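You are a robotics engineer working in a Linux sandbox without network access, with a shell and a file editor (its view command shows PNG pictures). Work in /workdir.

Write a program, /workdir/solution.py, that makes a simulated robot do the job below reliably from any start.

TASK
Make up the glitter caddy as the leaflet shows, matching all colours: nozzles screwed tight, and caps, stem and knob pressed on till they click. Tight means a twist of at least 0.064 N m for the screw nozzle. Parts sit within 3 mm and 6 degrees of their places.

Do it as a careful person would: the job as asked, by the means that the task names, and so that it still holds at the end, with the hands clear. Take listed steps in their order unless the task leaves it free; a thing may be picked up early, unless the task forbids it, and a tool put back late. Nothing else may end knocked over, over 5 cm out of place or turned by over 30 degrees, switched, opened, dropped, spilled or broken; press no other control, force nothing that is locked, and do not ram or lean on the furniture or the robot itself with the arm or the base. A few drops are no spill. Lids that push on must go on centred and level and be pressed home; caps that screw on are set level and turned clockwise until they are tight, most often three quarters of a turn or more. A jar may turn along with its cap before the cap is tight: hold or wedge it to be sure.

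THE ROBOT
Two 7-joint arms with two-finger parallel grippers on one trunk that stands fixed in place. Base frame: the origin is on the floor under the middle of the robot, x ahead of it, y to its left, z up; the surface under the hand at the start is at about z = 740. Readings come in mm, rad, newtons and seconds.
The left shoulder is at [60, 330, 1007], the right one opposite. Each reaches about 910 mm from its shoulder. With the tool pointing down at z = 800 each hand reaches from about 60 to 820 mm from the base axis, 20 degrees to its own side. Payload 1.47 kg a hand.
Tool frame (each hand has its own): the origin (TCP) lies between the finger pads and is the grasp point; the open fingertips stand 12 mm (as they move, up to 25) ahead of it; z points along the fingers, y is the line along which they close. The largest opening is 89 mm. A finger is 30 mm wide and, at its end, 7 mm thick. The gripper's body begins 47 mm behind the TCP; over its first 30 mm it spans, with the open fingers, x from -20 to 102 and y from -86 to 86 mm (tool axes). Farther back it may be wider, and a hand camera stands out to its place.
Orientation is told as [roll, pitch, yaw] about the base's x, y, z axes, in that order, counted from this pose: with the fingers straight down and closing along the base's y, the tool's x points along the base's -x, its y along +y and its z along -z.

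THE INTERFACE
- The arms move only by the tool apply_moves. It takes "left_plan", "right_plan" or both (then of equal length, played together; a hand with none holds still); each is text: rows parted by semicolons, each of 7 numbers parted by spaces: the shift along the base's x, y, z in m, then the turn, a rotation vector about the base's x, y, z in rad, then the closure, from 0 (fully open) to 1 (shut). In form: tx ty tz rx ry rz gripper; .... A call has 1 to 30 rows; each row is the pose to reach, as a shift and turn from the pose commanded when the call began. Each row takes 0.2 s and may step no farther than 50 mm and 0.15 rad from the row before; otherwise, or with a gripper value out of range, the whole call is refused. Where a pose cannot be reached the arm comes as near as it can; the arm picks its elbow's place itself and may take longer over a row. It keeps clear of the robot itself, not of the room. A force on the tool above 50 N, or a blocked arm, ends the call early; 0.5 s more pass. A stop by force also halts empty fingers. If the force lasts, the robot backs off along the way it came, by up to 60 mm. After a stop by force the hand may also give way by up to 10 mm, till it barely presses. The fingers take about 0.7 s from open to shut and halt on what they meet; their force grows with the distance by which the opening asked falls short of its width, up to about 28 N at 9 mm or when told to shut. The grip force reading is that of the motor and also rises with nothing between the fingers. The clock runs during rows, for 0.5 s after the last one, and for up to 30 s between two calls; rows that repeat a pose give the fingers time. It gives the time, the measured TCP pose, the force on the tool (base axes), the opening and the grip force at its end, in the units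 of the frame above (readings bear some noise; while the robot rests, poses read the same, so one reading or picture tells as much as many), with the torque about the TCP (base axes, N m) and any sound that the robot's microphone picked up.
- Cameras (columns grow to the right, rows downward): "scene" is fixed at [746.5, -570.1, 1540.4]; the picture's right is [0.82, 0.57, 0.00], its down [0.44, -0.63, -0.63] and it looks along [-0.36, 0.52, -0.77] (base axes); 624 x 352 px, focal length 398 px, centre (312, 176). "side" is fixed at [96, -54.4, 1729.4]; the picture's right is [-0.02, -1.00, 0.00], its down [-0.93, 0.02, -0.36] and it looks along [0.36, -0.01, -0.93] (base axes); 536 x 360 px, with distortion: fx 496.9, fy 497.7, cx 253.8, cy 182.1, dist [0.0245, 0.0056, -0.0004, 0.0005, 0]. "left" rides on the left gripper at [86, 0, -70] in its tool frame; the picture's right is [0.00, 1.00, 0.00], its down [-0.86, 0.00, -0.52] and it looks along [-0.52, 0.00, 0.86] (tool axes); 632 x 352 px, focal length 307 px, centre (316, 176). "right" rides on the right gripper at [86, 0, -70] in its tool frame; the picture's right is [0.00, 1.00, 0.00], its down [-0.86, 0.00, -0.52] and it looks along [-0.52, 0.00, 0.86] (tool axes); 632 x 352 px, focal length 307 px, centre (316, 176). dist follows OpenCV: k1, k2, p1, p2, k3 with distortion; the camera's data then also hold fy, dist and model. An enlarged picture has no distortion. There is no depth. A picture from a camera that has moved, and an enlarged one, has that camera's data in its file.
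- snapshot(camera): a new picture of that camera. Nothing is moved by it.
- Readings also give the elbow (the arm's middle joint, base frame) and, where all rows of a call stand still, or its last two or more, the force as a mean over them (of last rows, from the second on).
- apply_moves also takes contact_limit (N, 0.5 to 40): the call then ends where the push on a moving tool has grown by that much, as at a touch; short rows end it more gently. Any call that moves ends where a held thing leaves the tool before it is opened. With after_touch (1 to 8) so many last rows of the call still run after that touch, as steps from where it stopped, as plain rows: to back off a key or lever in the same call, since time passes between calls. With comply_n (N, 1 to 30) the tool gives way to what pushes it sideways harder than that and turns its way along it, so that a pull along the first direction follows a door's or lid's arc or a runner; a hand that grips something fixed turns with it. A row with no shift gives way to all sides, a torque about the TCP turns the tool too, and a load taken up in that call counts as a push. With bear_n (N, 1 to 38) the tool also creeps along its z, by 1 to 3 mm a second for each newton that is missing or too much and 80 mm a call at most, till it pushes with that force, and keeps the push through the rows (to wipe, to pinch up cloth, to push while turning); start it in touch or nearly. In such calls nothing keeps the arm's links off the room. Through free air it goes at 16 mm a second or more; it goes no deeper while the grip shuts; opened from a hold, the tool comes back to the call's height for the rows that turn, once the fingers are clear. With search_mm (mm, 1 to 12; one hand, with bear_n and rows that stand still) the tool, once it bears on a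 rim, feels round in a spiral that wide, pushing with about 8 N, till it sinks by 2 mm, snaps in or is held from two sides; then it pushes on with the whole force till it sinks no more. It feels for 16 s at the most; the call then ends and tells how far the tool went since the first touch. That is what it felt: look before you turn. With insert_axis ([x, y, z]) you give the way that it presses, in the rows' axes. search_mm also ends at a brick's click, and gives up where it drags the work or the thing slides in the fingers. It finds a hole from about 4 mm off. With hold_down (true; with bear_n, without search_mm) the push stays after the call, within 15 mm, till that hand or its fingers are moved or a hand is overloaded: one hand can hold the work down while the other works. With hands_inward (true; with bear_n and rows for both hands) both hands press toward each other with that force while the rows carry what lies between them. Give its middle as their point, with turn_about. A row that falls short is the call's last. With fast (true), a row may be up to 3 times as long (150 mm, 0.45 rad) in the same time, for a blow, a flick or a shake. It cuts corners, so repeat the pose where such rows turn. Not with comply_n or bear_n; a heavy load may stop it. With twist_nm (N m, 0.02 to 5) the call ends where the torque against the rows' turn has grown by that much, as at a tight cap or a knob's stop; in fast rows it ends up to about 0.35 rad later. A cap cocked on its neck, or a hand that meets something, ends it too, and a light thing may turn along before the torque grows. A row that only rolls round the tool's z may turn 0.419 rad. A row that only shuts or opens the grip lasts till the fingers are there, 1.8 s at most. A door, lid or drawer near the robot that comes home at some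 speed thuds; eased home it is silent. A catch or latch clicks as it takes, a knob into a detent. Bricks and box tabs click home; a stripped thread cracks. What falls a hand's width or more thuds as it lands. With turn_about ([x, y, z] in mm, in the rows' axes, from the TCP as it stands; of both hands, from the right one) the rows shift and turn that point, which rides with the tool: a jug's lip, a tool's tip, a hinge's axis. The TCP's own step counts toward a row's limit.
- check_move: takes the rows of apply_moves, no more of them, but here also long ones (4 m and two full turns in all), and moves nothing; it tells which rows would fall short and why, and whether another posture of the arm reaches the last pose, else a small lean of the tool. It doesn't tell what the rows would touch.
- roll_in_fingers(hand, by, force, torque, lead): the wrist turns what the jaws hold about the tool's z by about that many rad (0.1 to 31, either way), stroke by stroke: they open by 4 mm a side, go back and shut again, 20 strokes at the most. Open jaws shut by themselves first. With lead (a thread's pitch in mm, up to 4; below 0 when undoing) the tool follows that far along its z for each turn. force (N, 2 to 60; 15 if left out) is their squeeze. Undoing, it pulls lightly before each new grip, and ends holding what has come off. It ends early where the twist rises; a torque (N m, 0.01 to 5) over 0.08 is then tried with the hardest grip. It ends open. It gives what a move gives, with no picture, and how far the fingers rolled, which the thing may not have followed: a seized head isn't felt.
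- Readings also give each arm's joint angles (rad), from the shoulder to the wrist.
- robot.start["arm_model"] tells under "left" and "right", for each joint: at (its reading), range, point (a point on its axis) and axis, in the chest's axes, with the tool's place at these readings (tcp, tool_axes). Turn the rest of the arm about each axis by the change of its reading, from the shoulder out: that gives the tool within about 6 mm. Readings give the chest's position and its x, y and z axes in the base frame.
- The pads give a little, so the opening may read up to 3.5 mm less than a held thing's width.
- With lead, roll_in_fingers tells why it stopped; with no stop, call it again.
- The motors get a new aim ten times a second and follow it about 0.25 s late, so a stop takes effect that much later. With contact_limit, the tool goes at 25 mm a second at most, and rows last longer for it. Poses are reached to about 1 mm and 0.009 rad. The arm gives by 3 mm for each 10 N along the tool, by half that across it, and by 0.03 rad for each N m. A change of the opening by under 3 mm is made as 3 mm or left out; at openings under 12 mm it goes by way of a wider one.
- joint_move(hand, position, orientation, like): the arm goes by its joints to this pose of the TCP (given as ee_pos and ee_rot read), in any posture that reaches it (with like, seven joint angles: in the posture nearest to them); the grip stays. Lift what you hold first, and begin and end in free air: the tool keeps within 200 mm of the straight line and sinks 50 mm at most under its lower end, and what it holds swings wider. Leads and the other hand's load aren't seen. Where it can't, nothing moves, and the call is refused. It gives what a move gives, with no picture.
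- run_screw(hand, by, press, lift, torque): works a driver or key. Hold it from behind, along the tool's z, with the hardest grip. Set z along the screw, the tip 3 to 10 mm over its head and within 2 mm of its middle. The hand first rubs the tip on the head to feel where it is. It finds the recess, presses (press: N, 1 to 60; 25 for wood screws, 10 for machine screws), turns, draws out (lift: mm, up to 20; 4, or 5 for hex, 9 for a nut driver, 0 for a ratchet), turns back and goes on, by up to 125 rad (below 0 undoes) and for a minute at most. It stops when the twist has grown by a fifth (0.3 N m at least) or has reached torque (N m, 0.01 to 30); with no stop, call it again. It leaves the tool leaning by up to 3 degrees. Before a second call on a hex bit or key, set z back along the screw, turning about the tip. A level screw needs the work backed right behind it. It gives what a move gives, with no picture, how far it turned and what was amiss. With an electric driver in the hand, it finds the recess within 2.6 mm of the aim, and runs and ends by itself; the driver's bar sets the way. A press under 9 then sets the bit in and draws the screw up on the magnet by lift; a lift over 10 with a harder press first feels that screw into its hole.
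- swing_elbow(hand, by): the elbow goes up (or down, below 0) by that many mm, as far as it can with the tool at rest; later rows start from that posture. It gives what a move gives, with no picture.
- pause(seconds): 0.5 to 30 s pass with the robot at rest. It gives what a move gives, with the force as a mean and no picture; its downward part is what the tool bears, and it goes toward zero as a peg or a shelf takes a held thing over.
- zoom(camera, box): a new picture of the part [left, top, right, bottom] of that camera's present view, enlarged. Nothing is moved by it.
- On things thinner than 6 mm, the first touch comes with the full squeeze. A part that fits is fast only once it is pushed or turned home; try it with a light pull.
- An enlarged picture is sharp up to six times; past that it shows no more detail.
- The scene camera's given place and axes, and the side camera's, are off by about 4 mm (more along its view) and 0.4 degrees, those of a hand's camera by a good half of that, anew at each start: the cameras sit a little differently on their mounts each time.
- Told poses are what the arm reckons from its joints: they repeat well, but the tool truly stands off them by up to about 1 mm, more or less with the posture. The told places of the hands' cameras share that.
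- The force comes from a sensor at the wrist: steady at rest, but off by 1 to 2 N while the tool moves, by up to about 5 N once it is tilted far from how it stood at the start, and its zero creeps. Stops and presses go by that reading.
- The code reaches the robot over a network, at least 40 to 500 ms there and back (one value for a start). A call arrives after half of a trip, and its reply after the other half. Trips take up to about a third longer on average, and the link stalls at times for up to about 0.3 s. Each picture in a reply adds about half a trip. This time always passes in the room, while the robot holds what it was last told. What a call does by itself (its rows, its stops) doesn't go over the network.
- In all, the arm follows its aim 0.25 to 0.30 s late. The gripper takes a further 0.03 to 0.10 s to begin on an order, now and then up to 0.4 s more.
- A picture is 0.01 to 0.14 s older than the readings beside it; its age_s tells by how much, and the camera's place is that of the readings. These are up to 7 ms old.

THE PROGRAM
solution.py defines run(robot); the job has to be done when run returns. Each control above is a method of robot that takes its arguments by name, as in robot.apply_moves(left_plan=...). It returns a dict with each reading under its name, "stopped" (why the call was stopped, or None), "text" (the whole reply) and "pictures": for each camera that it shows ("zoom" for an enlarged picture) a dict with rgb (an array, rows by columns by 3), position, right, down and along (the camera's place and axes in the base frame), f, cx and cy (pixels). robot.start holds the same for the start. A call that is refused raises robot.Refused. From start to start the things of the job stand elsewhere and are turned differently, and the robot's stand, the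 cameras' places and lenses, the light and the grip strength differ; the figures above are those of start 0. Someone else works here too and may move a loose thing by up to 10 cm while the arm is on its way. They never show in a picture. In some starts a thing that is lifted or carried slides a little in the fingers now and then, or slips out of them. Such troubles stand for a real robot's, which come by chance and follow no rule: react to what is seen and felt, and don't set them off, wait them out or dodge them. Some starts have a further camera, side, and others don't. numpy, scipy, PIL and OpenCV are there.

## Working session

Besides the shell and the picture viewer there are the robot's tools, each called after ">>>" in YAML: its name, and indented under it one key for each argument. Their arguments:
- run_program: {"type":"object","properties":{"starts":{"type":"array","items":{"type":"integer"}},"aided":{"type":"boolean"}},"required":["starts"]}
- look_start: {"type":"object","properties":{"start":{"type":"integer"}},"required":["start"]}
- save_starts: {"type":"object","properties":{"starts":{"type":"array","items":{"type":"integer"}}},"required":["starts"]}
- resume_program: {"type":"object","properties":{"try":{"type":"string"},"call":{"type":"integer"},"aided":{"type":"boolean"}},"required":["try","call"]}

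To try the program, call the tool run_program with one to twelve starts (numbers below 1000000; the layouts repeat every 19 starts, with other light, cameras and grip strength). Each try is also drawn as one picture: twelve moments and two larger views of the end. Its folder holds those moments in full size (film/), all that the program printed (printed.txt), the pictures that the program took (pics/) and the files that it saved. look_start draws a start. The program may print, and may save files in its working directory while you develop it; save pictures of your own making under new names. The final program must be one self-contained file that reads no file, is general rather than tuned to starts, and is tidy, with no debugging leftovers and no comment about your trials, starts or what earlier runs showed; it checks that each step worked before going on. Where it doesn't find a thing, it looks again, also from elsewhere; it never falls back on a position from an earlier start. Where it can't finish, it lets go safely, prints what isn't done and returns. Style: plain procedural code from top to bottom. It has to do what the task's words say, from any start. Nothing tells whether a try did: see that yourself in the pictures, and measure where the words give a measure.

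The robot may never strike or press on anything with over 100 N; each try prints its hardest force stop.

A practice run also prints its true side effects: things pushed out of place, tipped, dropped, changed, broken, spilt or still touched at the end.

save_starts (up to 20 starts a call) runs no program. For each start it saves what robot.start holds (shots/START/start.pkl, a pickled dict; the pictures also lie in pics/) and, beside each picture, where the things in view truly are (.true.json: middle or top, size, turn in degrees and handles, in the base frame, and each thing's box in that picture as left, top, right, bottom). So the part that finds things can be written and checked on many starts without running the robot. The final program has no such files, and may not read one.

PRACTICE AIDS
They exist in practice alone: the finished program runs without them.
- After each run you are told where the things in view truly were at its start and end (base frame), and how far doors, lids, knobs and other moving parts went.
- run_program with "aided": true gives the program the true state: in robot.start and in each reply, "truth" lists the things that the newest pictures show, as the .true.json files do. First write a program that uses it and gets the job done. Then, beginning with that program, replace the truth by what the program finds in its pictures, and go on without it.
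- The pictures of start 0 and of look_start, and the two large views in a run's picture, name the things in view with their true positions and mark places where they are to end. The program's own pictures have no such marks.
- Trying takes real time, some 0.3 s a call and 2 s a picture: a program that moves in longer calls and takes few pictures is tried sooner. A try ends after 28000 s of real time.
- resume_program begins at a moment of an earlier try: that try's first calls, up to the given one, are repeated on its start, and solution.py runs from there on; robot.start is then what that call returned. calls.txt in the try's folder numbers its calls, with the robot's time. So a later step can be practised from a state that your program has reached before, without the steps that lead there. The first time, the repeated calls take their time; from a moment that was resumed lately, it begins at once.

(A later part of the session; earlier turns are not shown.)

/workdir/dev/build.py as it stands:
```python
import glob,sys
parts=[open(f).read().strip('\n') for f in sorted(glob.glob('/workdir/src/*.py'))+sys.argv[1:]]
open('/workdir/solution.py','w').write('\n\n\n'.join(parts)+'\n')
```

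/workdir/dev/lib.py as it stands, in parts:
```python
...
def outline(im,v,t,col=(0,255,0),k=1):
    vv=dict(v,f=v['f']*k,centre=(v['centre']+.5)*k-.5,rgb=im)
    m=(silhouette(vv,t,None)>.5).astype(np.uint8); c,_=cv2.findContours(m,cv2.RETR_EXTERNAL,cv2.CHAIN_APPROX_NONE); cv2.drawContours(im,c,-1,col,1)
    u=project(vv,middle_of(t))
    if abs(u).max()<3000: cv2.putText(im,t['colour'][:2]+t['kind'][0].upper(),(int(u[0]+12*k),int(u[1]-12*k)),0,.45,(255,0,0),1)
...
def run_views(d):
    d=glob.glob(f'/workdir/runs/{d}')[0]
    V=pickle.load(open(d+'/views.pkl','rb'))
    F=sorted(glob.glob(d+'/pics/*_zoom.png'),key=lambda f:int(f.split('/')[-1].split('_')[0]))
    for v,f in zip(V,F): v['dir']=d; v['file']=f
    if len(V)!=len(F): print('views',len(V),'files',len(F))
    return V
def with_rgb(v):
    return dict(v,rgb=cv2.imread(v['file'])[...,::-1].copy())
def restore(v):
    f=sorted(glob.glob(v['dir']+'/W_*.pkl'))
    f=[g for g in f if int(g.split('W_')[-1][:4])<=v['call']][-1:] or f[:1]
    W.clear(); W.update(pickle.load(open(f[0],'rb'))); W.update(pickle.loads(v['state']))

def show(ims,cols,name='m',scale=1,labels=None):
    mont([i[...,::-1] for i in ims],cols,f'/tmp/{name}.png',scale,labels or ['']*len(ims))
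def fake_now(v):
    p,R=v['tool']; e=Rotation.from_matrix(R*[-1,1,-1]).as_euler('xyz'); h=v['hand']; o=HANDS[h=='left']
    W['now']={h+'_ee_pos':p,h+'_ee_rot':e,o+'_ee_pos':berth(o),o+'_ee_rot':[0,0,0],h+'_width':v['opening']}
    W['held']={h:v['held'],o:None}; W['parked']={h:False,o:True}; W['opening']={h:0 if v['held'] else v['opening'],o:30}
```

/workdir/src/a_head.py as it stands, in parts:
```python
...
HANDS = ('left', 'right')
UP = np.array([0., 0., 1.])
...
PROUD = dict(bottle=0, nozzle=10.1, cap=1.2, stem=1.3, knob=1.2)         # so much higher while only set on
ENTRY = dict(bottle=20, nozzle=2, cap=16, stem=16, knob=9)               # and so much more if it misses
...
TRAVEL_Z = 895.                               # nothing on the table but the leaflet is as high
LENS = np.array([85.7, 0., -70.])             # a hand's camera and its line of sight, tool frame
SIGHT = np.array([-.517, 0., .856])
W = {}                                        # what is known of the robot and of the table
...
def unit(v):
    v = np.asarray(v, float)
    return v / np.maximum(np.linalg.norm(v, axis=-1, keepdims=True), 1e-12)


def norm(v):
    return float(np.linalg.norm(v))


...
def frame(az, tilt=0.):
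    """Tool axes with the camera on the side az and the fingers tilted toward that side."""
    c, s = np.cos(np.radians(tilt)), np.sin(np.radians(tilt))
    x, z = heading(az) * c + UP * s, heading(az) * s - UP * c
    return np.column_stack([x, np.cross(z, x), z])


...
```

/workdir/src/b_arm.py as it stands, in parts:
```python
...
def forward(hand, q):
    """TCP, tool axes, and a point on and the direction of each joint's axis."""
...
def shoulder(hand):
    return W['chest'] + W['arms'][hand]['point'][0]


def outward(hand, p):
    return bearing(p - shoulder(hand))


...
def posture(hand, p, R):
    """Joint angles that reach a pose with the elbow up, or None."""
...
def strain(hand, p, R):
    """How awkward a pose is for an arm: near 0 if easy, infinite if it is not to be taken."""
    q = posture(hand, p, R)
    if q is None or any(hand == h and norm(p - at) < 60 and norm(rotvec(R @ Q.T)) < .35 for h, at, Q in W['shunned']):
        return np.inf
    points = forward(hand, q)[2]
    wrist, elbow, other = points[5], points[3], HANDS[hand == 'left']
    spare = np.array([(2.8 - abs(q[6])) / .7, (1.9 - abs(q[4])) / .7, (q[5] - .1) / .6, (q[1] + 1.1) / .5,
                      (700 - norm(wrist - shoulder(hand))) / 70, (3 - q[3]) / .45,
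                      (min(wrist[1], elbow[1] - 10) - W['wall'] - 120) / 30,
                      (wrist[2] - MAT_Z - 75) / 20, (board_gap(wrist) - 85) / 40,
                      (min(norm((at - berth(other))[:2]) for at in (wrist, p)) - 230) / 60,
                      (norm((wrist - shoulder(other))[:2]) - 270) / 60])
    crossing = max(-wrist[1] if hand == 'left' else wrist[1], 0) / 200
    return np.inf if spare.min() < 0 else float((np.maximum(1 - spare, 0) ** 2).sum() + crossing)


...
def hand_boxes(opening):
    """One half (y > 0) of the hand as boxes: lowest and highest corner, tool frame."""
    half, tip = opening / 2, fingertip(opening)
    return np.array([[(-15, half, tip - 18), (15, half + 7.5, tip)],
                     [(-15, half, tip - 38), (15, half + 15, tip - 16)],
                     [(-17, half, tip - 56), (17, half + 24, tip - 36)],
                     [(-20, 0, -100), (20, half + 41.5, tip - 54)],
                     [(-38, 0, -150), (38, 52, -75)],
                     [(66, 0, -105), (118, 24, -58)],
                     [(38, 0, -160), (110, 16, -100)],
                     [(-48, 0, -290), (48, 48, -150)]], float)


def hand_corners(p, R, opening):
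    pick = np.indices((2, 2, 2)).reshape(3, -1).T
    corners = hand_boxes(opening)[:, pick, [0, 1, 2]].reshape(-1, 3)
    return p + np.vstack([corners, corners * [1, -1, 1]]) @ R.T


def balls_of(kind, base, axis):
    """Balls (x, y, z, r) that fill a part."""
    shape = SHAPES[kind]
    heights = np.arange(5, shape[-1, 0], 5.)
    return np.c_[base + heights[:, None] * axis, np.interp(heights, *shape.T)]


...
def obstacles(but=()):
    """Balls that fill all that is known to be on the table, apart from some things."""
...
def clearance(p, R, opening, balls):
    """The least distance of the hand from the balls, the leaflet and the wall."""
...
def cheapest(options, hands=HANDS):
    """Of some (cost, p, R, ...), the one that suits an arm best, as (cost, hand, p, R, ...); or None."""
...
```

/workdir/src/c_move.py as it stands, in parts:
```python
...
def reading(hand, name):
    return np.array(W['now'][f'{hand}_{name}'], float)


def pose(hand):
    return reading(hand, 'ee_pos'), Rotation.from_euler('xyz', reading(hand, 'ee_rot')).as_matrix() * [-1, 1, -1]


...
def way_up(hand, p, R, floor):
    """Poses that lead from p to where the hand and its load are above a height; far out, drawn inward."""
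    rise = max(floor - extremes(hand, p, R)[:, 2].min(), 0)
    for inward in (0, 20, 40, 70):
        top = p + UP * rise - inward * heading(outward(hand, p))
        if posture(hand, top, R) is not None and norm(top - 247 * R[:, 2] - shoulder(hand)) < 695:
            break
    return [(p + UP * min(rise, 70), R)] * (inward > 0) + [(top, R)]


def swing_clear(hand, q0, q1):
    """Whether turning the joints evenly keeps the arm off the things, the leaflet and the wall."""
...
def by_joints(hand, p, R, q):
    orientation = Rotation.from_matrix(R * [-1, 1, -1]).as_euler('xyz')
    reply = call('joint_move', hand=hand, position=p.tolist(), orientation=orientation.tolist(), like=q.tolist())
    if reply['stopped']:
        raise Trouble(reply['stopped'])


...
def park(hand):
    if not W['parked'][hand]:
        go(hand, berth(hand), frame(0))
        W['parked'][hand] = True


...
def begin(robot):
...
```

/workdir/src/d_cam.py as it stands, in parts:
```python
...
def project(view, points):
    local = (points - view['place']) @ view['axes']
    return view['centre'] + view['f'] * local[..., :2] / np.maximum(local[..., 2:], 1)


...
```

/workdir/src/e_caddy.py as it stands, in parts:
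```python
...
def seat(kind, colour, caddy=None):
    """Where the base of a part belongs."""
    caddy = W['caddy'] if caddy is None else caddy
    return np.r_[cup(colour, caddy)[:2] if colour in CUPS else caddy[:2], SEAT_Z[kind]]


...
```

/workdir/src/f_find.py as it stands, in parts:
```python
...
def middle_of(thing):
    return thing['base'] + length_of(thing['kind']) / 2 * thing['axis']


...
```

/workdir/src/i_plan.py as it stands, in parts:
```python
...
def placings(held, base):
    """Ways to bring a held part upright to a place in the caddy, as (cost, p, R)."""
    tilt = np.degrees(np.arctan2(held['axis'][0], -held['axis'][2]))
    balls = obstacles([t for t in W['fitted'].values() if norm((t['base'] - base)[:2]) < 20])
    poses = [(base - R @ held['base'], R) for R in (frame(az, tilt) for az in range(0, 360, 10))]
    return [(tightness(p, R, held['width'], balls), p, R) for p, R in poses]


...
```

```bash
cd /workdir; cat > dev/t33.py <<'E'
from lib import *
rows=[]
for s in range(64,76):
    V=run_views(f'031_start{s}'); L=open(V[0]['dir']+'/trace.txt').read().split('\n')
    for i,l in enumerate(L):
        if l.split()[2:3]==['set_on'] and ' held [' in L[i+1]:
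            c=int(L[i+1].split('#')[1].split()[0]); v=[v for v in V if v['call']==c][0]; restore(v); fake_now(v); h=v['hand']; held=v['held']
            bad='refused' in L[i+2]
            base=seat(held['kind'],held['colour'])+PROUD[held['kind']]*UP; plan=cheapest(placings(held,base),[h])
            if not plan: continue
            p,R=plan[2:]
            a=way_up(h,*v['tool'],TRAVEL_Z+10)[-1]; b=way_up(h,p+UP*(ENTRY[held['kind']]+16),R,TRAVEL_Z+10)[-1]
            q0,q1=posture(h,*a),posture(h,*b)
            if q0 is None or q1 is None: continue
            P=np.array([forward(h,q)[0] for q in np.linspace(q0,q1,21)])
            u=unit(P[-1]-P[0]); t=np.clip((P-P[0])@u,0,norm(P[-1]-P[0])); dev=np.linalg.norm(P-P[0]-t[:,None]*u,axis=1).max()
            rows.append((min(P[0,2],P[-1,2])-P[:,2].min(),dev,swing_clear(h,q0,q1),bad,s,c,np.abs(q1-q0).max(),q0,q1))
rows.sort(key=lambda r:-r[0])
for k,r in enumerate(rows):
    if k<30 or r[3]: print('dip %.0f dev %.0f'%r[:2],*r[2:6],'%.1f'%r[6],r[7].round(1),r[8].round(1))
print(len(rows))
E
python dev/t33.py
```

```text
dip 67 dev 72 False False 65 1392 1.5 [ 0.   0.6  0.1  1.5  0.9  1.6 -2.3] [ 0.9  0.3 -0.   1.8 -0.6  0.8 -1.7]
dip 64 dev 65 False False 74 366 1.7 [-0.4  0.4  0.   1.8  0.8  1.4 -2.2] [ 0.7  0.4 -0.1  1.8 -0.8  0.7 -1.6]
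dip 63 dev 70 False False 64 1533 1.8 [ 0.2  0.4  0.   1.8  0.9  1.4 -2.2] [ 1.1  0.2 -0.   2.1 -0.9  0.5 -1.7]
dip 61 dev 76 False False 74 1175 1.7 [ 0.6  0.6 -0.1  1.6 -0.9  1.3  2. ] [0.4 0.4 0.1 1.8 0.8 0.9 1.5]
dip 61 dev 82 False False 65 438 1.8 [ 0.6  0.1 -0.   2.2 -0.9  1.3  2.3] [0.6 0.2 0.  2.1 0.9 0.7 1.5]
dip 61 dev 67 False False 75 2400 1.2 [-0.2  0.4  0.   1.8  0.6  1.8 -2.6] [ 0.7  0.2 -0.   2.  -0.7  0.8 -1.7]
dip 61 dev 76 False False 74 630 1.6 [ 0.3  0.4 -0.   1.7 -0.9  1.4  2.2] [0.1 0.5 0.1 1.6 0.7 1.1 1.3]
dip 60 dev 75 False False 64 1252 1.4 [ 0.8  0.6 -0.   1.4 -0.6  1.8  2.4] [0.6 0.3 0.  1.9 0.8 0.8 1.5]
dip 59 dev 63 False False 75 2284 1.4 [-0.2  0.7  0.1  1.4  0.8  1.8 -2.3] [ 0.9  0.2 -0.   1.9 -0.6  0.9 -1.5]
dip 59 dev 77 False False 65 1589 1.9 [ 0.5  0.  -0.   2.3  1.1  1.2 -2.2] [ 1.   0.1 -0.   2.1 -0.8  0.8 -1.4]
dip 59 dev 81 False False 74 995 1.8 [ 0.4  0.4  0.   1.9  1.   1.2 -2.1] [ 0.7  0.2 -0.   1.9 -0.8  1.  -1.3]
dip 59 dev 73 False False 75 1825 1.9 [ 0.6  0.3 -0.   2.  -1.   1.2  2.2] [0.6 0.1 0.  2.2 0.9 0.7 1.5]
dip 58 dev 62 False False 68 568 1.5 [ 0.1  0.8 -0.1  1.2 -0.7  1.7  2.2] [0.  0.3 0.  1.9 0.8 0.8 1.4]
dip 58 dev 67 False False 75 2352 1.4 [-0.1  0.7  0.1  1.4  0.8  1.8 -2.3] [ 0.8  0.3 -0.   1.8 -0.6  1.  -1.4]
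dip 58 dev 74 False False 68 678 1.6 [ 0.1  0.4 -0.   1.8 -0.9  1.3  2.1] [-0.1  0.5  0.   1.6  0.7  1.2  1.2]
dip 57 dev 57 False False 74 749 1.6 [-0.5  0.6  0.1  1.5  1.   1.  -1.9] [ 0.6  0.6 -0.   1.4 -0.6  1.5 -1. ]
dip 57 dev 80 False False 70 809 1.6 [ 0.3  0.2 -0.   2.  -0.9  1.4  2.3] [-0.   0.3  0.   1.9  0.8  1.1  1.2]
dip 57 dev 61 False False 68 409 1.6 [ 0.3  0.9  0.1  1.1  0.8  1.6 -2. ] [ 0.6  0.3 -0.   1.9 -0.8  1.1 -1.2]
dip 57 dev 71 False False 68 1519 1.5 [ 0.3  0.7  0.1  1.4  1.   0.9 -1.8] [ 0.6  0.8 -0.1  1.  -0.5  1.7 -1. ]
dip 56 dev 77 False False 64 1004 2.0 [ 0.9  0.2 -0.   2.1 -1.1  1.1  2.1] [0.8 0.2 0.  2.  0.9 0.7 1.6]
dip 56 dev 75 False False 71 1162 1.6 [ 0.6  0.4  0.   1.7  0.8  1.5 -2.3] [ 0.9  0.2 -0.   2.1 -0.8  1.  -1.2]
dip 56 dev 72 False False 67 442 1.6 [ 0.7  0.5 -0.   1.6 -0.7  1.6  2.3] [0.5 0.1 0.  2.1 0.9 0.8 1.4]
dip 56 dev 68 False False 75 1275 2.0 [ 0.1  0.1  0.   2.2  1.1  1.  -2.1] [ 0.9  0.3 -0.   1.9 -0.9  0.8 -1.5]
dip 56 dev 71 False False 75 2220 1.5 [-0.   0.6  0.1  1.6  0.8  1.6 -2.3] [ 0.9  0.1  0.   2.1 -0.7  0.9 -1.5]
dip 56 dev 78 False False 73 258 1.7 [ 0.4 -0.1  0.   2.5 -0.9  1.3  2.4] [ 0.4 -0.2 -0.   2.4  0.9  0.9  1.2]
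dip 56 dev 61 False False 65 876 1.7 [-0.3 -0.1 -0.   2.4  0.9  1.3 -2.3] [ 1.   0.1 -0.   2.2 -0.9  0.9 -1.3]
dip 55 dev 81 False False 70 719 1.6 [ 0.4  0.1  0.   2.2 -0.8  1.4  2.4] [0.1 0.3 0.  1.9 0.8 1.  1.3]
dip 55 dev 60 False False 74 1555 1.3 [-0.2  1.   0.1  0.9  0.7  1.9 -2.2] [ 0.6  0.4 -0.   1.6 -0.6  1.2 -1.3]
dip 55 dev 59 False False 69 892 1.8 [ 0.5  0.7  0.1  1.4  0.9  1.2 -1.9] [ 0.9  0.2 -0.   2.1 -0.9  0.9 -1.3]
dip 54 dev 74 False False 71 975 1.7 [ 0.6  0.5  0.1  1.6  1.   1.1 -2. ] [ 0.8  0.2 -0.   2.  -0.7  1.2 -1.1]
dip 49 dev 56 False True 72 631 1.5 [ 1.   0.5 -0.1  1.7 -1.   1.1  2. ] [0.3 0.6 0.  1.4 0.5 1.6 0.8]
dip 47 dev 60 False True 69 1347 1.7 [ 0.3 -0.3 -0.1  2.6  1.1  1.2 -2.3] [ 0.9  0.1  0.   2.1 -0.7  1.2 -1. ]
dip 46 dev 99 False True 75 1240 1.5 [ 0.2  0.  -0.   2.2  0.5  1.6 -2.6] [ 1.   0.3 -0.   2.  -1.   0.8 -1.4]
dip 46 dev 51 False True 72 260 1.4 [-0.5  0.3  0.   2.   0.7  1.6 -2.4] [ 0.9  0.1 -0.   2.1 -0.7  1.2 -1. ]
dip 30 dev 33 False True 64 1439 4.3 [ 0.4  0.2  0.   2.1  0.8  1.6 -2.5] [0.8 0.2 0.  2.  0.6 0.7 1.8]
dip 20 dev 21 False True 64 1500 4.0 [ 0.2  0.5  0.1  1.7  1.   1.4 -2.2] [0.8 0.2 0.  2.  0.6 0.7 1.8]
dip 20 dev 21 False True 64 1470 4.0 [ 0.2  0.5  0.1  1.7  1.   1.4 -2.2] [0.8 0.2 0.  2.  0.6 0.7 1.8]
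dip 7 dev 7 True True 70 890 3.7 [ 0.4  1.   0.1  0.7  0.5  2.1 -2.4] [0.5 0.8 0.1 1.1 0.6 1.4 1.3]
dip 7 dev 17 True True 73 1137 3.6 [ 0.   0.1 -0.   2.2  1.1  1.1 -2.2] [0.7 0.1 0.  2.2 0.9 0.7 1.5]
dip 2 dev 6 True True 70 945 3.4 [ 0.2  0.8  0.1  1.2  0.8  1.5 -2. ] [0.5 0.8 0.1 1.1 0.6 1.4 1.3]
dip 2 dev 5 True True 70 1023 3.3 [ 0.2  0.8  0.1  1.2  0.8  1.5 -2. ] [0.6 0.8 0.1 1.1 0.6 1.4 1.3]
dip 2 dev 7 True True 70 919 3.4 [ 0.2  0.7  0.1  1.4  0.8  1.5 -2.1] [0.6 0.8 0.1 1.1 0.6 1.4 1.3]
dip 2 dev 5 True True 70 998 3.4 [ 0.2  0.7  0.1  1.3  0.8  1.5 -2.1] [0.5 0.8 0.1 1.1 0.6 1.4 1.3]
dip 1 dev 7 True True 70 974 3.4 [ 0.2  0.6  0.1  1.5  0.9  1.4 -2.1] [0.5 0.8 0.1 1.1 0.6 1.4 1.3]
dip 0 dev 34 True True 74 1385 3.7 [-0.3 -0.2 -0.   2.6  1.4  0.7 -2.1] [0.2 0.5 0.1 1.6 0.7 0.9 1.6]
242
```

```bash
cd /workdir; cat > dev/t34.py <<'E'
from lib import *
ims=[];lab=[]
for s in sys.argv[1:]:
    V=run_views(f'031_start{s}'); L=open(V[0]['dir']+'/trace.txt').read().split('\n')
    c=[int(l.split('#')[1].split()[0]) for l in L if l.endswith('fit stem wood')][0]
    U=[v for v in V if v['call']>c and v['ctx'][-1] in ('inspect','set_on')][:4]
    for v in U:
        restore(v); v=with_rgb(v); im=v['rgb'].copy()
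        if v['held']:
            p,R=v['tool']; h=v['held']; outline(im,v,dict(h,base=p+R@h['base'],axis=R@h['axis']))
        else:
            for t in W['things']: outline(im,v,t)
        ims.append(im); lab.append('%s #%d %s'%(s,v['call'],v['ctx'][-1]))
show(ims,4,scale=.72,labels=lab)
E
python dev/t34.py 64 66 73 74
```

```text
(no output)
```

View /tmp/m.png

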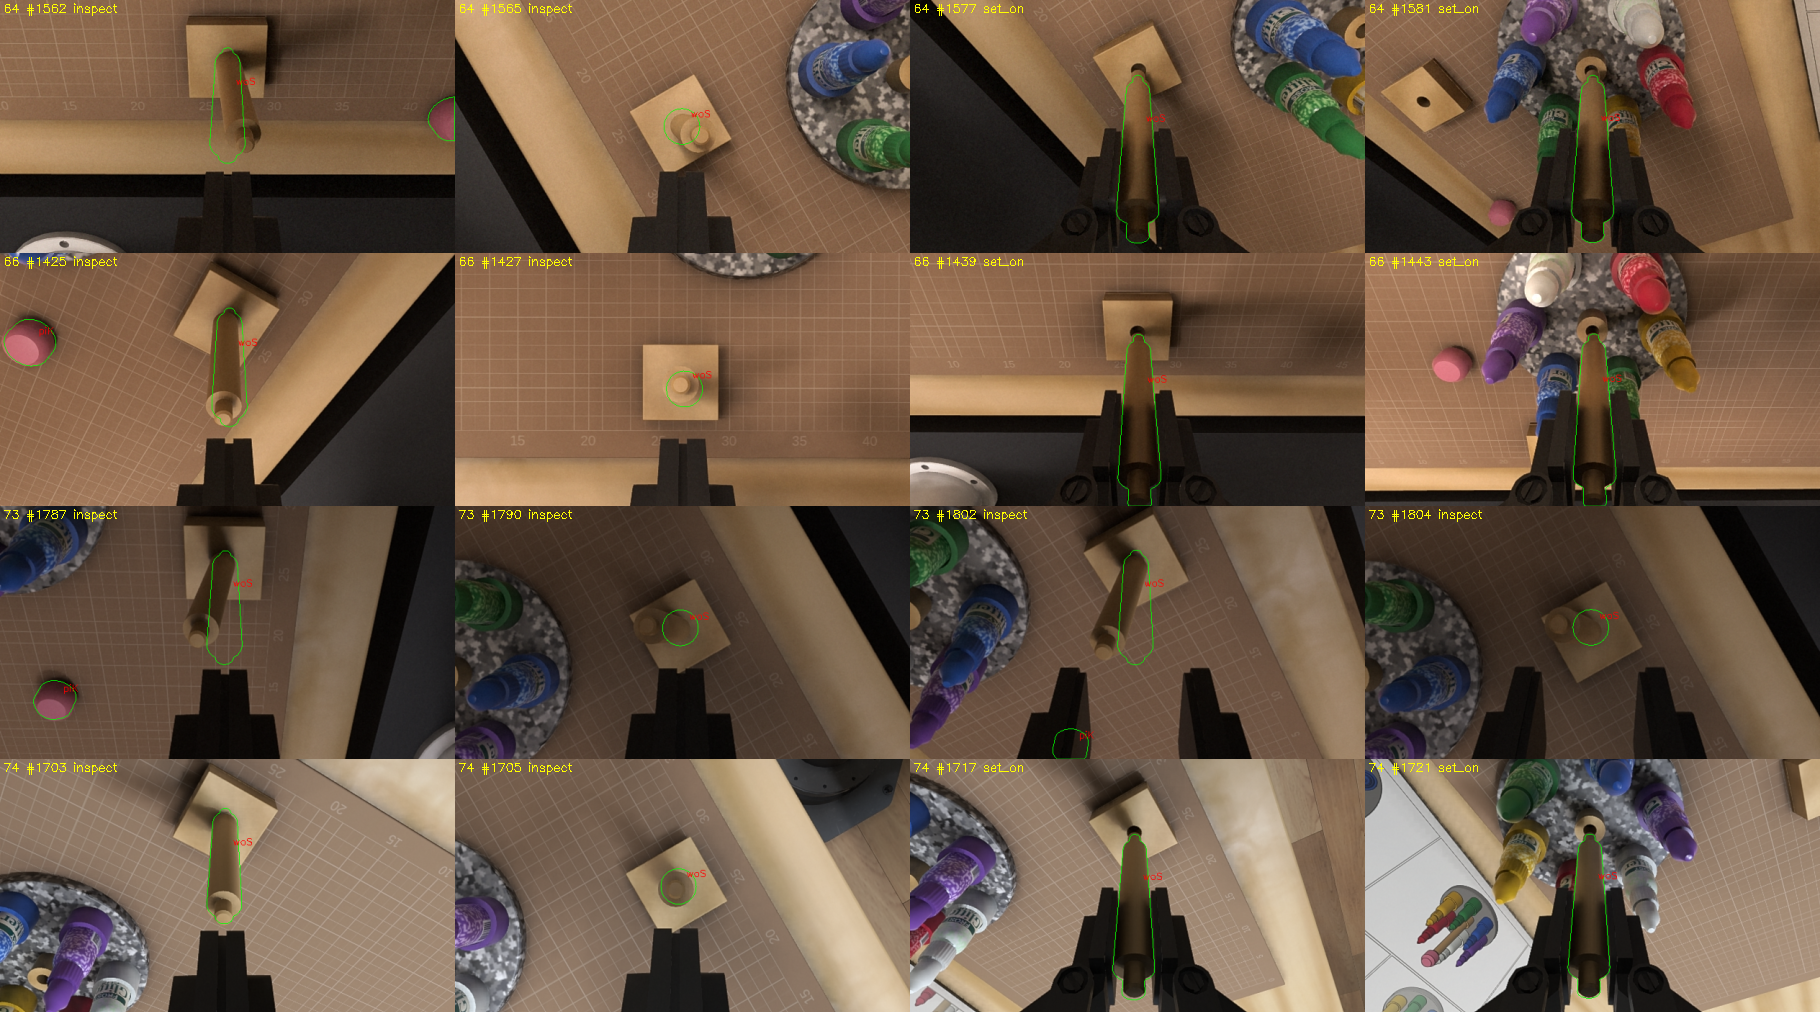

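```bash
cd /workdir; grep -n "fit cap white" -A42 runs/031_start65/trace.txt | cut -c1-200 | grep -v "caddy" ; grep -n "in the way" -B4 runs/031_start{64,69,70,71,72,73,74,75}/trace.txt | grep -v still_there | cut -c17-215 | head -60
```

```text
907: 2726.9 #1616 fit cap white
908- 2738.7 #1625  = inspect <white cap [337.  142.1 753.5] az-161 el0> []
909- 2738.7 #1625  pick_up left <white cap [337.  142.1 753.5] az-161 el0> [342.8 144.1 775.1] R(19,-12,-0)
910- 2746.2 #1629   = still_there True 
911- 2750.3 #1632     . l conta=3.00 [342.5 143.9 785.7] F [-1.8 -0.1  1.8] Tz-0.010 w 24.8 STOP stopped in row 7 (left hand): the force on the tool changed by as much as was asked; the c 
912- 2750.3 #1632   !! pick_up something is in the way of the white cap
913- 2750.3 #1632  free_hands
914- 2763.5 #1642  = inspect <white cap [337.4 142.4 753.5] az-161 el0> []
917- 2772.3 #1647  pick_up right <white cap [337.4 142.4 753.5] az-161 el0> [330.6 140.  774.4] R(19,54,-0)
918- 2778.1 #1651   = still_there True 
919- 2782.7 #1654     . r conta=3.00 [330.7 141.6 780. ] F [-1.  -2.   1.8] Tz0.036 w 24.8 STOP stopped in row 9 (right hand): the force on the tool changed by as much as was asked; the  
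920- 2782.7 #1654   !! pick_up something is in the way of the white cap
921- 2782.7 #1654  free_hands
922- 2798.6 #1665  = inspect <white cap [337.4 142.2 753.5] az-160 el0> []
925- 2806.8 #1670  pick_up right <white cap [337.4 142.2 753.5] az-160 el0> [330.7 139.7 774.4] R(20,54,-0)
926- 2811.2 #1674   = still_there True 
927- 2815.8 #1677     . r conta=3.00 [330.6 140.6 780. ] F [-1.1 -1.4  2.6] Tz0.011 w 24.8 STOP stopped in row 9 (right hand): the force on the tool changed by as much as was asked; the  
928- 2815.8 #1677   !! pick_up something is in the way of the white cap
929- 2815.8 #1677  free_hands
930- 2831.8 #1688  = inspect <white cap [337.2 142.2 753.5] az-161 el0> []
933- 2840.1 #1693  pick_up right <white cap [337.2 142.2 753.5] az-161 el0> [330.4 139.8 774.4] R(19,54,-0)
934- 2844.6 #1697   = still_there True 
935- 2847.2 #1698     . r conta=3.00 [330.5 140.3 780.2] F [-1.3 -1.8  1.6] Tz0.032 w 24.8 STOP stopped in row 9 (right hand): the force on the tool changed by as much as was asked; the  
936- 2847.2 #1698   !! pick_up something is in the way of the white cap
937- 2847.2 #1698  free_hands
938- 2862.8 #1709  = inspect <white cap [337.2 142.2 753.5] az-160 el0> []
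941- 2870.9 #1714  pick_up right <white cap [337.2 142.2 753.5] az-160 el0> [330.5 139.7 774.4] R(20,54,-0)
942- 2875.4 #1718   = still_there True 
943- 2880.0 #1721     . r conta=3.00 [330.5 140.9 780. ] F [-1.6 -1.8  2. ] Tz0.026 w 24.8 STOP stopped in row 9 (right hand): the force on the tool changed by as much as was asked; the  
944- 2880.0 #1721   !! pick_up something is in the way of the white cap
945- 2880.0 #1721  free_hands
946- 2895.6 #1732  = inspect <white cap [337.2 142.6 753.5] az-161 el0> []
949- 2903.8 #1737  pick_up right <white cap [337.2 142.6 753.5] az-161 el0> [330.4 140.2 774.4] R(19,54,-0)
/trace.txt-723- 2341.2 #1288  = inspect <white cap [247.5 228.1 753.5] az-76 el0> []
/trace.txt-724- 2341.2 #1288  pick_up left <white cap [247.5 228.1 753.5] az-76 el0> [251.1 233.5 776.1] R(104,-0,-12)
/trace.txt-726- 2355.3 #1295     . l conta=3.00 [250.5 233.2 792.6] F [-0.2 -0.5  0.3] Tz0.020 w 24.8 STOP stopped in row 5 (left hand): the force on the tool changed by as much as was asked; the c 
/trace.txt:727: 2355.3 #1295   !! pick_up something is in the way of the white cap

/trace.txt-142-  910.3 #490   = inspect <green nozzle [506.1  74.1 759.7] az42 el16> [('nozzle', [506.0, 74.0, 760.0], -94.0, 71)]
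/trace.txt-143-  910.3 #490   pick_up left <green nozzle [506.1  74.1 759.7] az42 el16> [499.4  68.2 775.2] R(42,12,0)
/trace.txt-145-  922.7 #497      . l conta=3.00 [499.2  67.3 786.3] F [-0.5 -1.  -0.8] Tz-0.004 w 29.4 STOP stopped in row 9 (left hand): the force on the tool changed by as much as was asked; the c 
/trace.txt:146:  922.7 #497    !! pick_up something is in the way of the green nozzle

/trace.txt-156-  970.8 #525   = inspect <green nozzle [514.4 126.6 759. ] az68 el-52> [('bottle', [507.0, 127.0, 758.0], 43.0, 90)]
/trace.txt-157-  970.8 #525   pick_up left <green nozzle [514.4 126.6 759. ] az68 el-52> [514.9 127.9 782. ] R(248,36,0)
/trace.txt-159-  979.0 #530      . l conta=3.00 [514.9 127.6 799.4] F [-0.1 -0.3  2.6] Tz-0.033 w 30.1 STOP stopped in row 7 (left hand): the force on the tool changed by as much as was asked; the c 
/trace.txt:160:  979.0 #530    !! pick_up something is in the way of the green nozzle

/trace.txt-162-  994.6 #540   = inspect <green nozzle [514.  127.  759.7] az70 el-58> [('bottle', [507.0, 127.0, 758.0], 43.0, 90)]
/trace.txt-163-  994.6 #540   pick_up left <green nozzle [514.  127.  759.7] az70 el-58> [512.  121.7 781.8] R(70,12,0)
/trace.txt-165- 1010.6 #548      . l conta=3.00 [513.1 121.8 795.1] F [ 0.  -0.6 -0.1] Tz0.007 w 30.1 STOP stopped in row 9 (left hand): the force on the tool changed by as much as was asked; the c 
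/trace.txt:166: 1010.6 #548    !! pick_up something is in the way of the green nozzle

/trace.txt-457- 2050.2 #1078  = inspect <red nozzle [518.2 131.1 755.1] az109 el-32> [('bottle', [512.0, 130.0, 759.0], 45.0, 90)]
/trace.txt-458- 2050.2 #1078  pick_up left <red nozzle [518.2 131.1 755.1] az109 el-32> [528.8 128.  779.3] R(-71,0,24)
/trace.txt-460- 2063.1 #1085     . l conta=3.00 [528.9 127.6 785.2] F [0.5 0.2 1.2] Tz-0.049 w 30.4 STOP stopped in row 10 (left hand): the force on the tool changed by as much as was asked; the  
/trace.txt:461: 2063.1 #1085   !! pick_up something is in the way of the red nozzle

/trace.txt-463- 2073.6 #1092  = inspect <red nozzle [519.  130.9 755.3] az100 el-33> [('bottle', [512.0, 130.0, 758.0], 45.0, 90)]
/trace.txt-464- 2073.6 #1092  pick_up left <red nozzle [519.  130.9 755.3] az100 el-33> [519.1 130.6 776.6] R(-80,36,0)
/trace.txt-466- 2081.6 #1097     . l conta=3.00 [518.5 130.1 795.2] F [-0.5 -2.   2.1] Tz-0.058 w 30.4 STOP stopped in row 7 (left hand): the force on the tool changed by as much as was asked; the c 
/trace.txt:467: 2081.6 #1097   !! pick_up something is in the way of the red nozzle

/trace.txt-469- 2095.4 #1106  = inspect <red nozzle [517.6 130.9 756.7] az115 el-39> [('bottle', [512.0, 130.0, 758.0], 45.0, 90)]
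/trace.txt-470- 2095.4 #1106  pick_up left <red nozzle [517.6 130.9 756.7] az115 el-39> [522.2 130.5 780.3] R(115,-24,-12)
/trace.txt-472- 2109.3 #1114     . l conta=3.00 [522.4 129.2 789.1] F [ 0.  -1.3  1.4] Tz-0.049 w 30.4 STOP stopped in row 10 (left hand): the force on the tool changed by as much as was asked; the  
/trace.txt:473: 2109.3 #1114   !! pick_up something is in the way of the red nozzle

/trace.txt-692- 2878.9 #1490    caddy [447.3 -48.8 329.6] [('caddy', [448.0, -47.0, 762.0], -90.0, 0)]
/trace.txt-693- 2878.9 #1490  pick_up right <yellow cap [452.2 223.7 753.5] az-60 el0> [457.1 215.2 773. ] R(120,60,-0)
/trace.txt-695- 2896.3 #1499     . r conta=3.00 [458.1 215.8 776.7] F [-0.1  0.7  0.1] Tz0.007 w 24.8 STOP stopped in row 9 (right hand): the force on the tool changed by as much as was asked; the  
/trace.txt:696: 2896.3 #1499   !! pick_up something is in the way of the yellow cap

/trace.txt-722- 2997.0 #1559  = inspect <white cap [305.5 -64.7 753.6] az-86 el-10> []
/trace.txt-723- 2997.0 #1559  pick_up left <white cap [305.5 -64.7 753.5] az-86 el0> [305.2 -60.4 772.6] R(-86,0,0)
/trace.txt-725- 3011.7 #1567     . l conta=3.00 [305.4 -60.4 788.2] F [-0.2 -0.6  0. ] Tz-0.020 w 24.5 STOP stopped in row 6 (left hand): the force on the tool changed by as much as was asked; the c 
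/trace.txt:726: 3011.7 #1567   !! pick_up something is in the way of the white cap

/trace.txt-728- 3027.3 #1577  = inspect <white cap [305.7 -63.8 753.6] az-86 el-3> []
/trace.txt-729- 3027.3 #1577  pick_up left <white cap [305.7 -63.8 753.5] az-86 el0> [305.4 -59.5 772.6] R(-86,0,0)
/trace.txt-731- 3041.9 #1585     . l conta=3.00 [306.3 -59.  788.2] F [-0.5 -0.6 -0.3] Tz-0.020 w 24.5 STOP stopped in row 6 (left hand): the force on the tool changed by as much as was asked; the c 
/trace.txt:732: 3041.9 #1585   !! pick_up something is in the way of the white cap

/trace.txt-742- 3079.9 #1611  = inspect <white cap [307.8 -65.  753.6] az-86 el-2> []
/trace.txt-743- 3079.9 #1611  pick_up left <white cap [307.8 -65.  753.5] az-86 el0> [307.5 -60.6 772.6] R(-86,0,0)
/trace.txt-745- 3091.7 #1618     . l conta=3.00 [307.6 -60.3 778.5] F [-0.5 -0.6  0.1] Tz-0.031 w 24.8 STOP stopped in row 9 (left hand): the force on the tool changed by as much as was asked; the c 
/trace.txt:746: 3091.7 #1618   !! pick_up something is in the way of the white cap

/trace.txt-1022- 3210.3 #1792    caddy [447.8  72.5 326.7] [('caddy', [448.0, 73.0, 762.0], -93.0, 0)]
/trace.txt-1023- 3210.3 #1792  pick_up left <wood stem [298.3 121.8 810.5] az0 el90> [298.3 121.8 854.1] R(240,0,0)
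/trace.txt-1025- 3220.6 #1799     . l conta=3.00 [298.2 121.7 883.8] F [ 1.2 -1.  -2.1] Tz0.011 w 26.7 STOP stopped in row 9 (left hand): the force on the tool changed by as much as was asked; the c 
/trace.txt:1026: 3220.6 #1799   !! pick_up something is in the way of the wood stem
```

```bash
cd /workdir; cat > dev/t35.py <<'E'
from lib import *
# top view of the hand at the stop, with obstacles; and the hover picture
import re
ims=[];lab=[]
for s,c in [(65,1632),(65,1654),(64,1295),(71,1567),(71,1499),(69,497)]:
    V=run_views(f'031_start{s}'); L=open(V[0]['dir']+'/trace.txt').read().split('\n')
    l=[l for l in L if f'#{c} ' in l and 'conta' in l][0]; P=np.array(re.search(r'\[(.*?)\]',l)[1].split(),float)
    v=[v for v in V if v['call']<=c][-1]; restore(v); R=v['tool'][1]; v=with_rgb(v); im=v['rgb'].copy()
    t=min(W['things'],key=lambda t:norm(middle_of(t)-v['point']))
    for u in W['things']: outline(im,v,u)
    if W['block'] is not None: cv2.polylines(im,[project(v,W['block']+np.array([[23,23,0],[23,-23,0],[-23,-23,0],[-23,23,0]])).astype(np.int32)],True,(255,255,0))
    for b in hand_corners(P,R,v['opening']).reshape(2,-1,8,3)[:,:2].reshape(-1,8,3): cv2.polylines(im,[cv2.convexHull(project(v,b).astype(np.int32))],True,(0,255,255))
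    print(s,c,'clear',clearance(P,R,v['opening'],obstacles([t])),'own',clearance(P,R,v['opening'],balls_of(t['kind'],t['base'],t['axis'])),'block',W['block'],'stem',[u['base'] for u in W['things'] if u['kind']=='stem'])
    ims.append(im); lab.append(f'{s} {c}')
show(ims,3,scale=.9,labels=lab)
E
python dev/t35.py
```

```text
65 1632 clear 64.9204538853883 own 6.432897048969875 block None stem []
65 1654 clear 90.68940210630508 own 3.411435465044888 block None stem []
64 1295 clear 13.451489421385872 own 8.771412553943964 block [296. 184. 762.] stem [array([296., 184., 751.])]
71 1567 clear 8.306447361721247 own 7.893745552412647 block [298.  -8. 762.] stem [array([298.,  -8., 751.])]
71 1499 clear 19.50643309212639 own 3.6856857273061427 block [298.  -8. 762.] stem [array([298.,  -8., 751.])]Traceback (most recent call last):
  File "/workdir/dev/t35.py", line 7, in <module>
    l=[l for l in L if f'#{c} ' in l and 'conta' in l][0]; P=np.array(re.search(r'\[(.*?)\]',l)[1].split(),float)
      ~~~~~~~~~~~~~~~~~~~~~~~~~~~~~~~~~~~~~~~~~~~~~~~~^^^
IndexError: list index out of range
```

View /tmp/m.png

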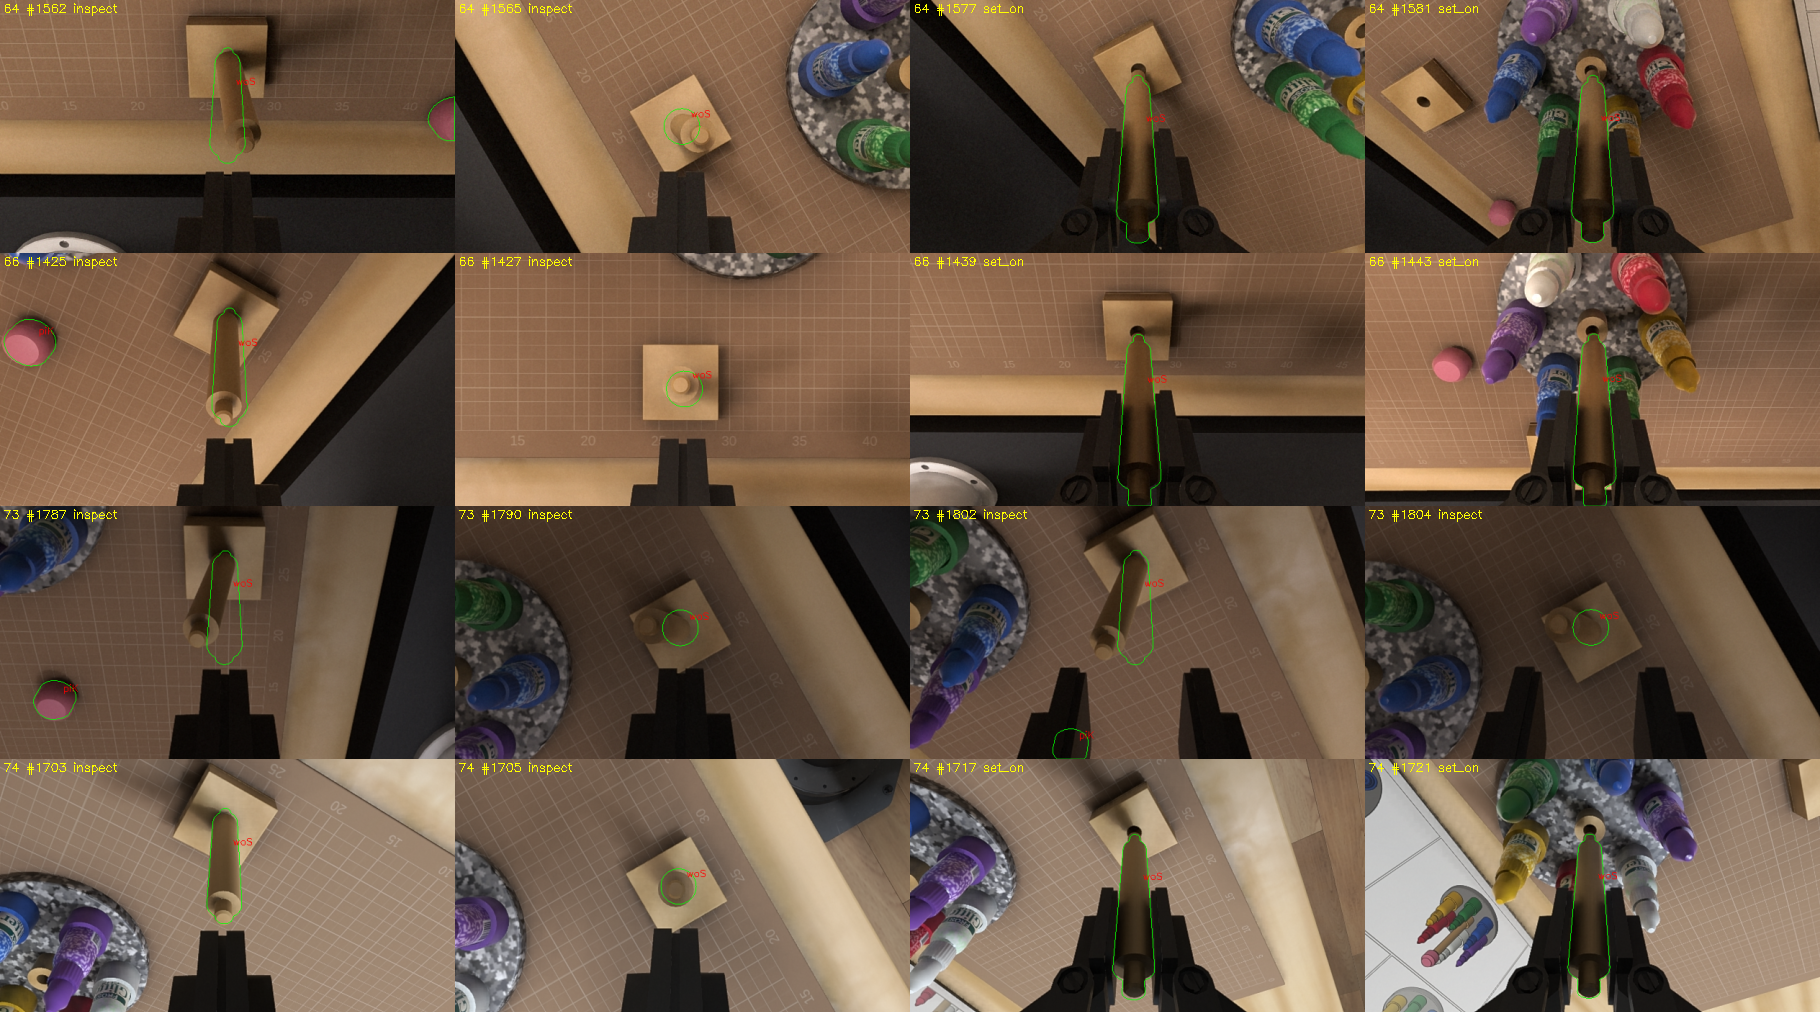

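```bash
cd /workdir; sed -i 's/(69,497)/(71,497)/' dev/t35.py; python dev/t35.py
```

```text
65 1632 clear 64.9204538853883 own 6.432897048969875 block None stem []
65 1654 clear 90.68940210630508 own 3.411435465044888 block None stem []
64 1295 clear 13.451489421385872 own 8.771412553943964 block [296. 184. 762.] stem [array([296., 184., 751.])]
71 1567 clear 8.306447361721247 own 7.893745552412647 block [298.  -8. 762.] stem [array([298.,  -8., 751.])]
71 1499 clear 19.50643309212639 own 3.6856857273061427 block [298.  -8. 762.] stem [array([298.,  -8., 751.])]
71 497 clear 30.98864631909811 own 4.894649571200606 block [296. -10. 762.] stem [array([296., -10., 751.])]
```

View /tmp/m.png

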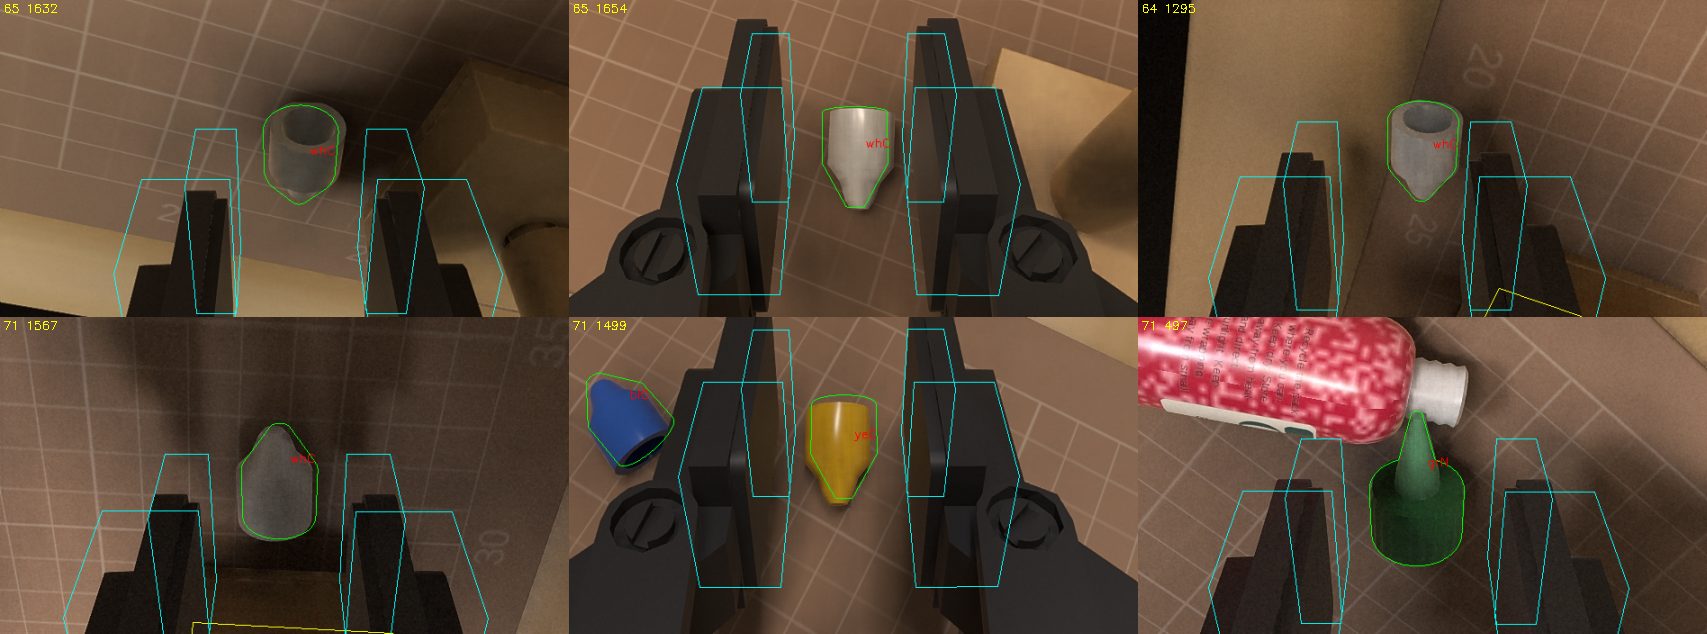

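```bash
cd /workdir; cp -r src src_031; python - <<'E'
import re
def sub(f,a,b):
    s=open(f).read(); assert s.count(a)==1,(f,a,s.count(a)); open(f,'w').write(s.replace(a,b))
sub('src/b_arm.py',"""(700 - norm(wrist - shoulder(hand))) / 70, (3 - q[3]) / .45,""","""(q[3] - STRETCHED) / .45, (3 - q[3]) / .45,""")
sub('src/a_head.py',"""LENS = np""","""STRETCHED = .88                               # the least bend of an elbow with which the arm still follows
LENS = np""")
sub('src/b_arm.py',"[(-38, 0, -150), (38, 52, -75)]","[(-42, 0, -150), (42, 52, -72)]")
sub('src/c_move.py',"""        if posture(hand, top, R) is not None and norm(top - 247 * R[:, 2] - shoulder(hand)) < 695:
            break""","""        q = posture(hand, top, R)
        if q is not None and q[3] > STRETCHED:
            break""")
E
cat > dev/e20.py <<'E'
CASES = [('right',(312,-33,797),149,60,(400,147,872),-80,-30),
 ('right',(505,4,798),121,60,(400,146,872),-80,-30),
 ('right',(316,-72,799),110,54,(427,-52,872),130,-36),
 ('right',(577,-10,800),120,52,(534,163,862),-50,-38),
 ('right',(504,-151,800),88,52,(402,85,862),-80,-38),
 ('left',(517,355,800),-39,54,(675,82,872),100,-36),
 ('right',(338,-172,801),147,47,(420,100,862),170,-43)]
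def tryj(hand,p,R,q,tag):
    try:
        t=W['now']['time_s']; by_joints(hand,p,R,q); print('  ',tag,'ok %.1fs'%(W['now']['time_s']-t),'q-like',(reading(hand,'joint angles')-q).round(2)); return True
    except Trouble as e: print('  ',tag,str(e)[:110]); return False
def run(robot):
    np.set_printoptions(precision=2,suppress=True,linewidth=200)
    begin(robot); W['wall']=-700
    here = pose('right')[0]
    by_joints('right', here, frame(0), posture('right', here, frame(0)))
    for hand,a,az,t,b,bz,u in CASES:
        park(HANDS[hand=='left']); W['parked'][hand]=False
        A=way_up(hand,np.array(a,float),frame(az,t),TRAVEL_Z+40)[-1]; B=way_up(hand,np.array(b,float),frame(bz,u),TRAVEL_Z+40)[-1]
        qa,qb=posture(hand,*A),posture(hand,*B); print(hand,qa,qb)
        if not tryj(hand,*A,qa,'to A'): continue
        if tryj(hand,*B,qb,'direct'): continue
        half=(reading(hand,'joint angles')+qb)/2
        if tryj(hand,*forward(hand,half)[:2],half,'half') and tryj(hand,*B,qb,'rest'): continue
        p=(A[0]+B[0])/2; p[2]=1000; R=frame(outward(hand,p))
        tryj(hand,p,R,posture(hand,p,R),'neutral') and tryj(hand,*B,qb,'rest')
E
python dev/build.py dev/e20.py
```

```text
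(no output)
```

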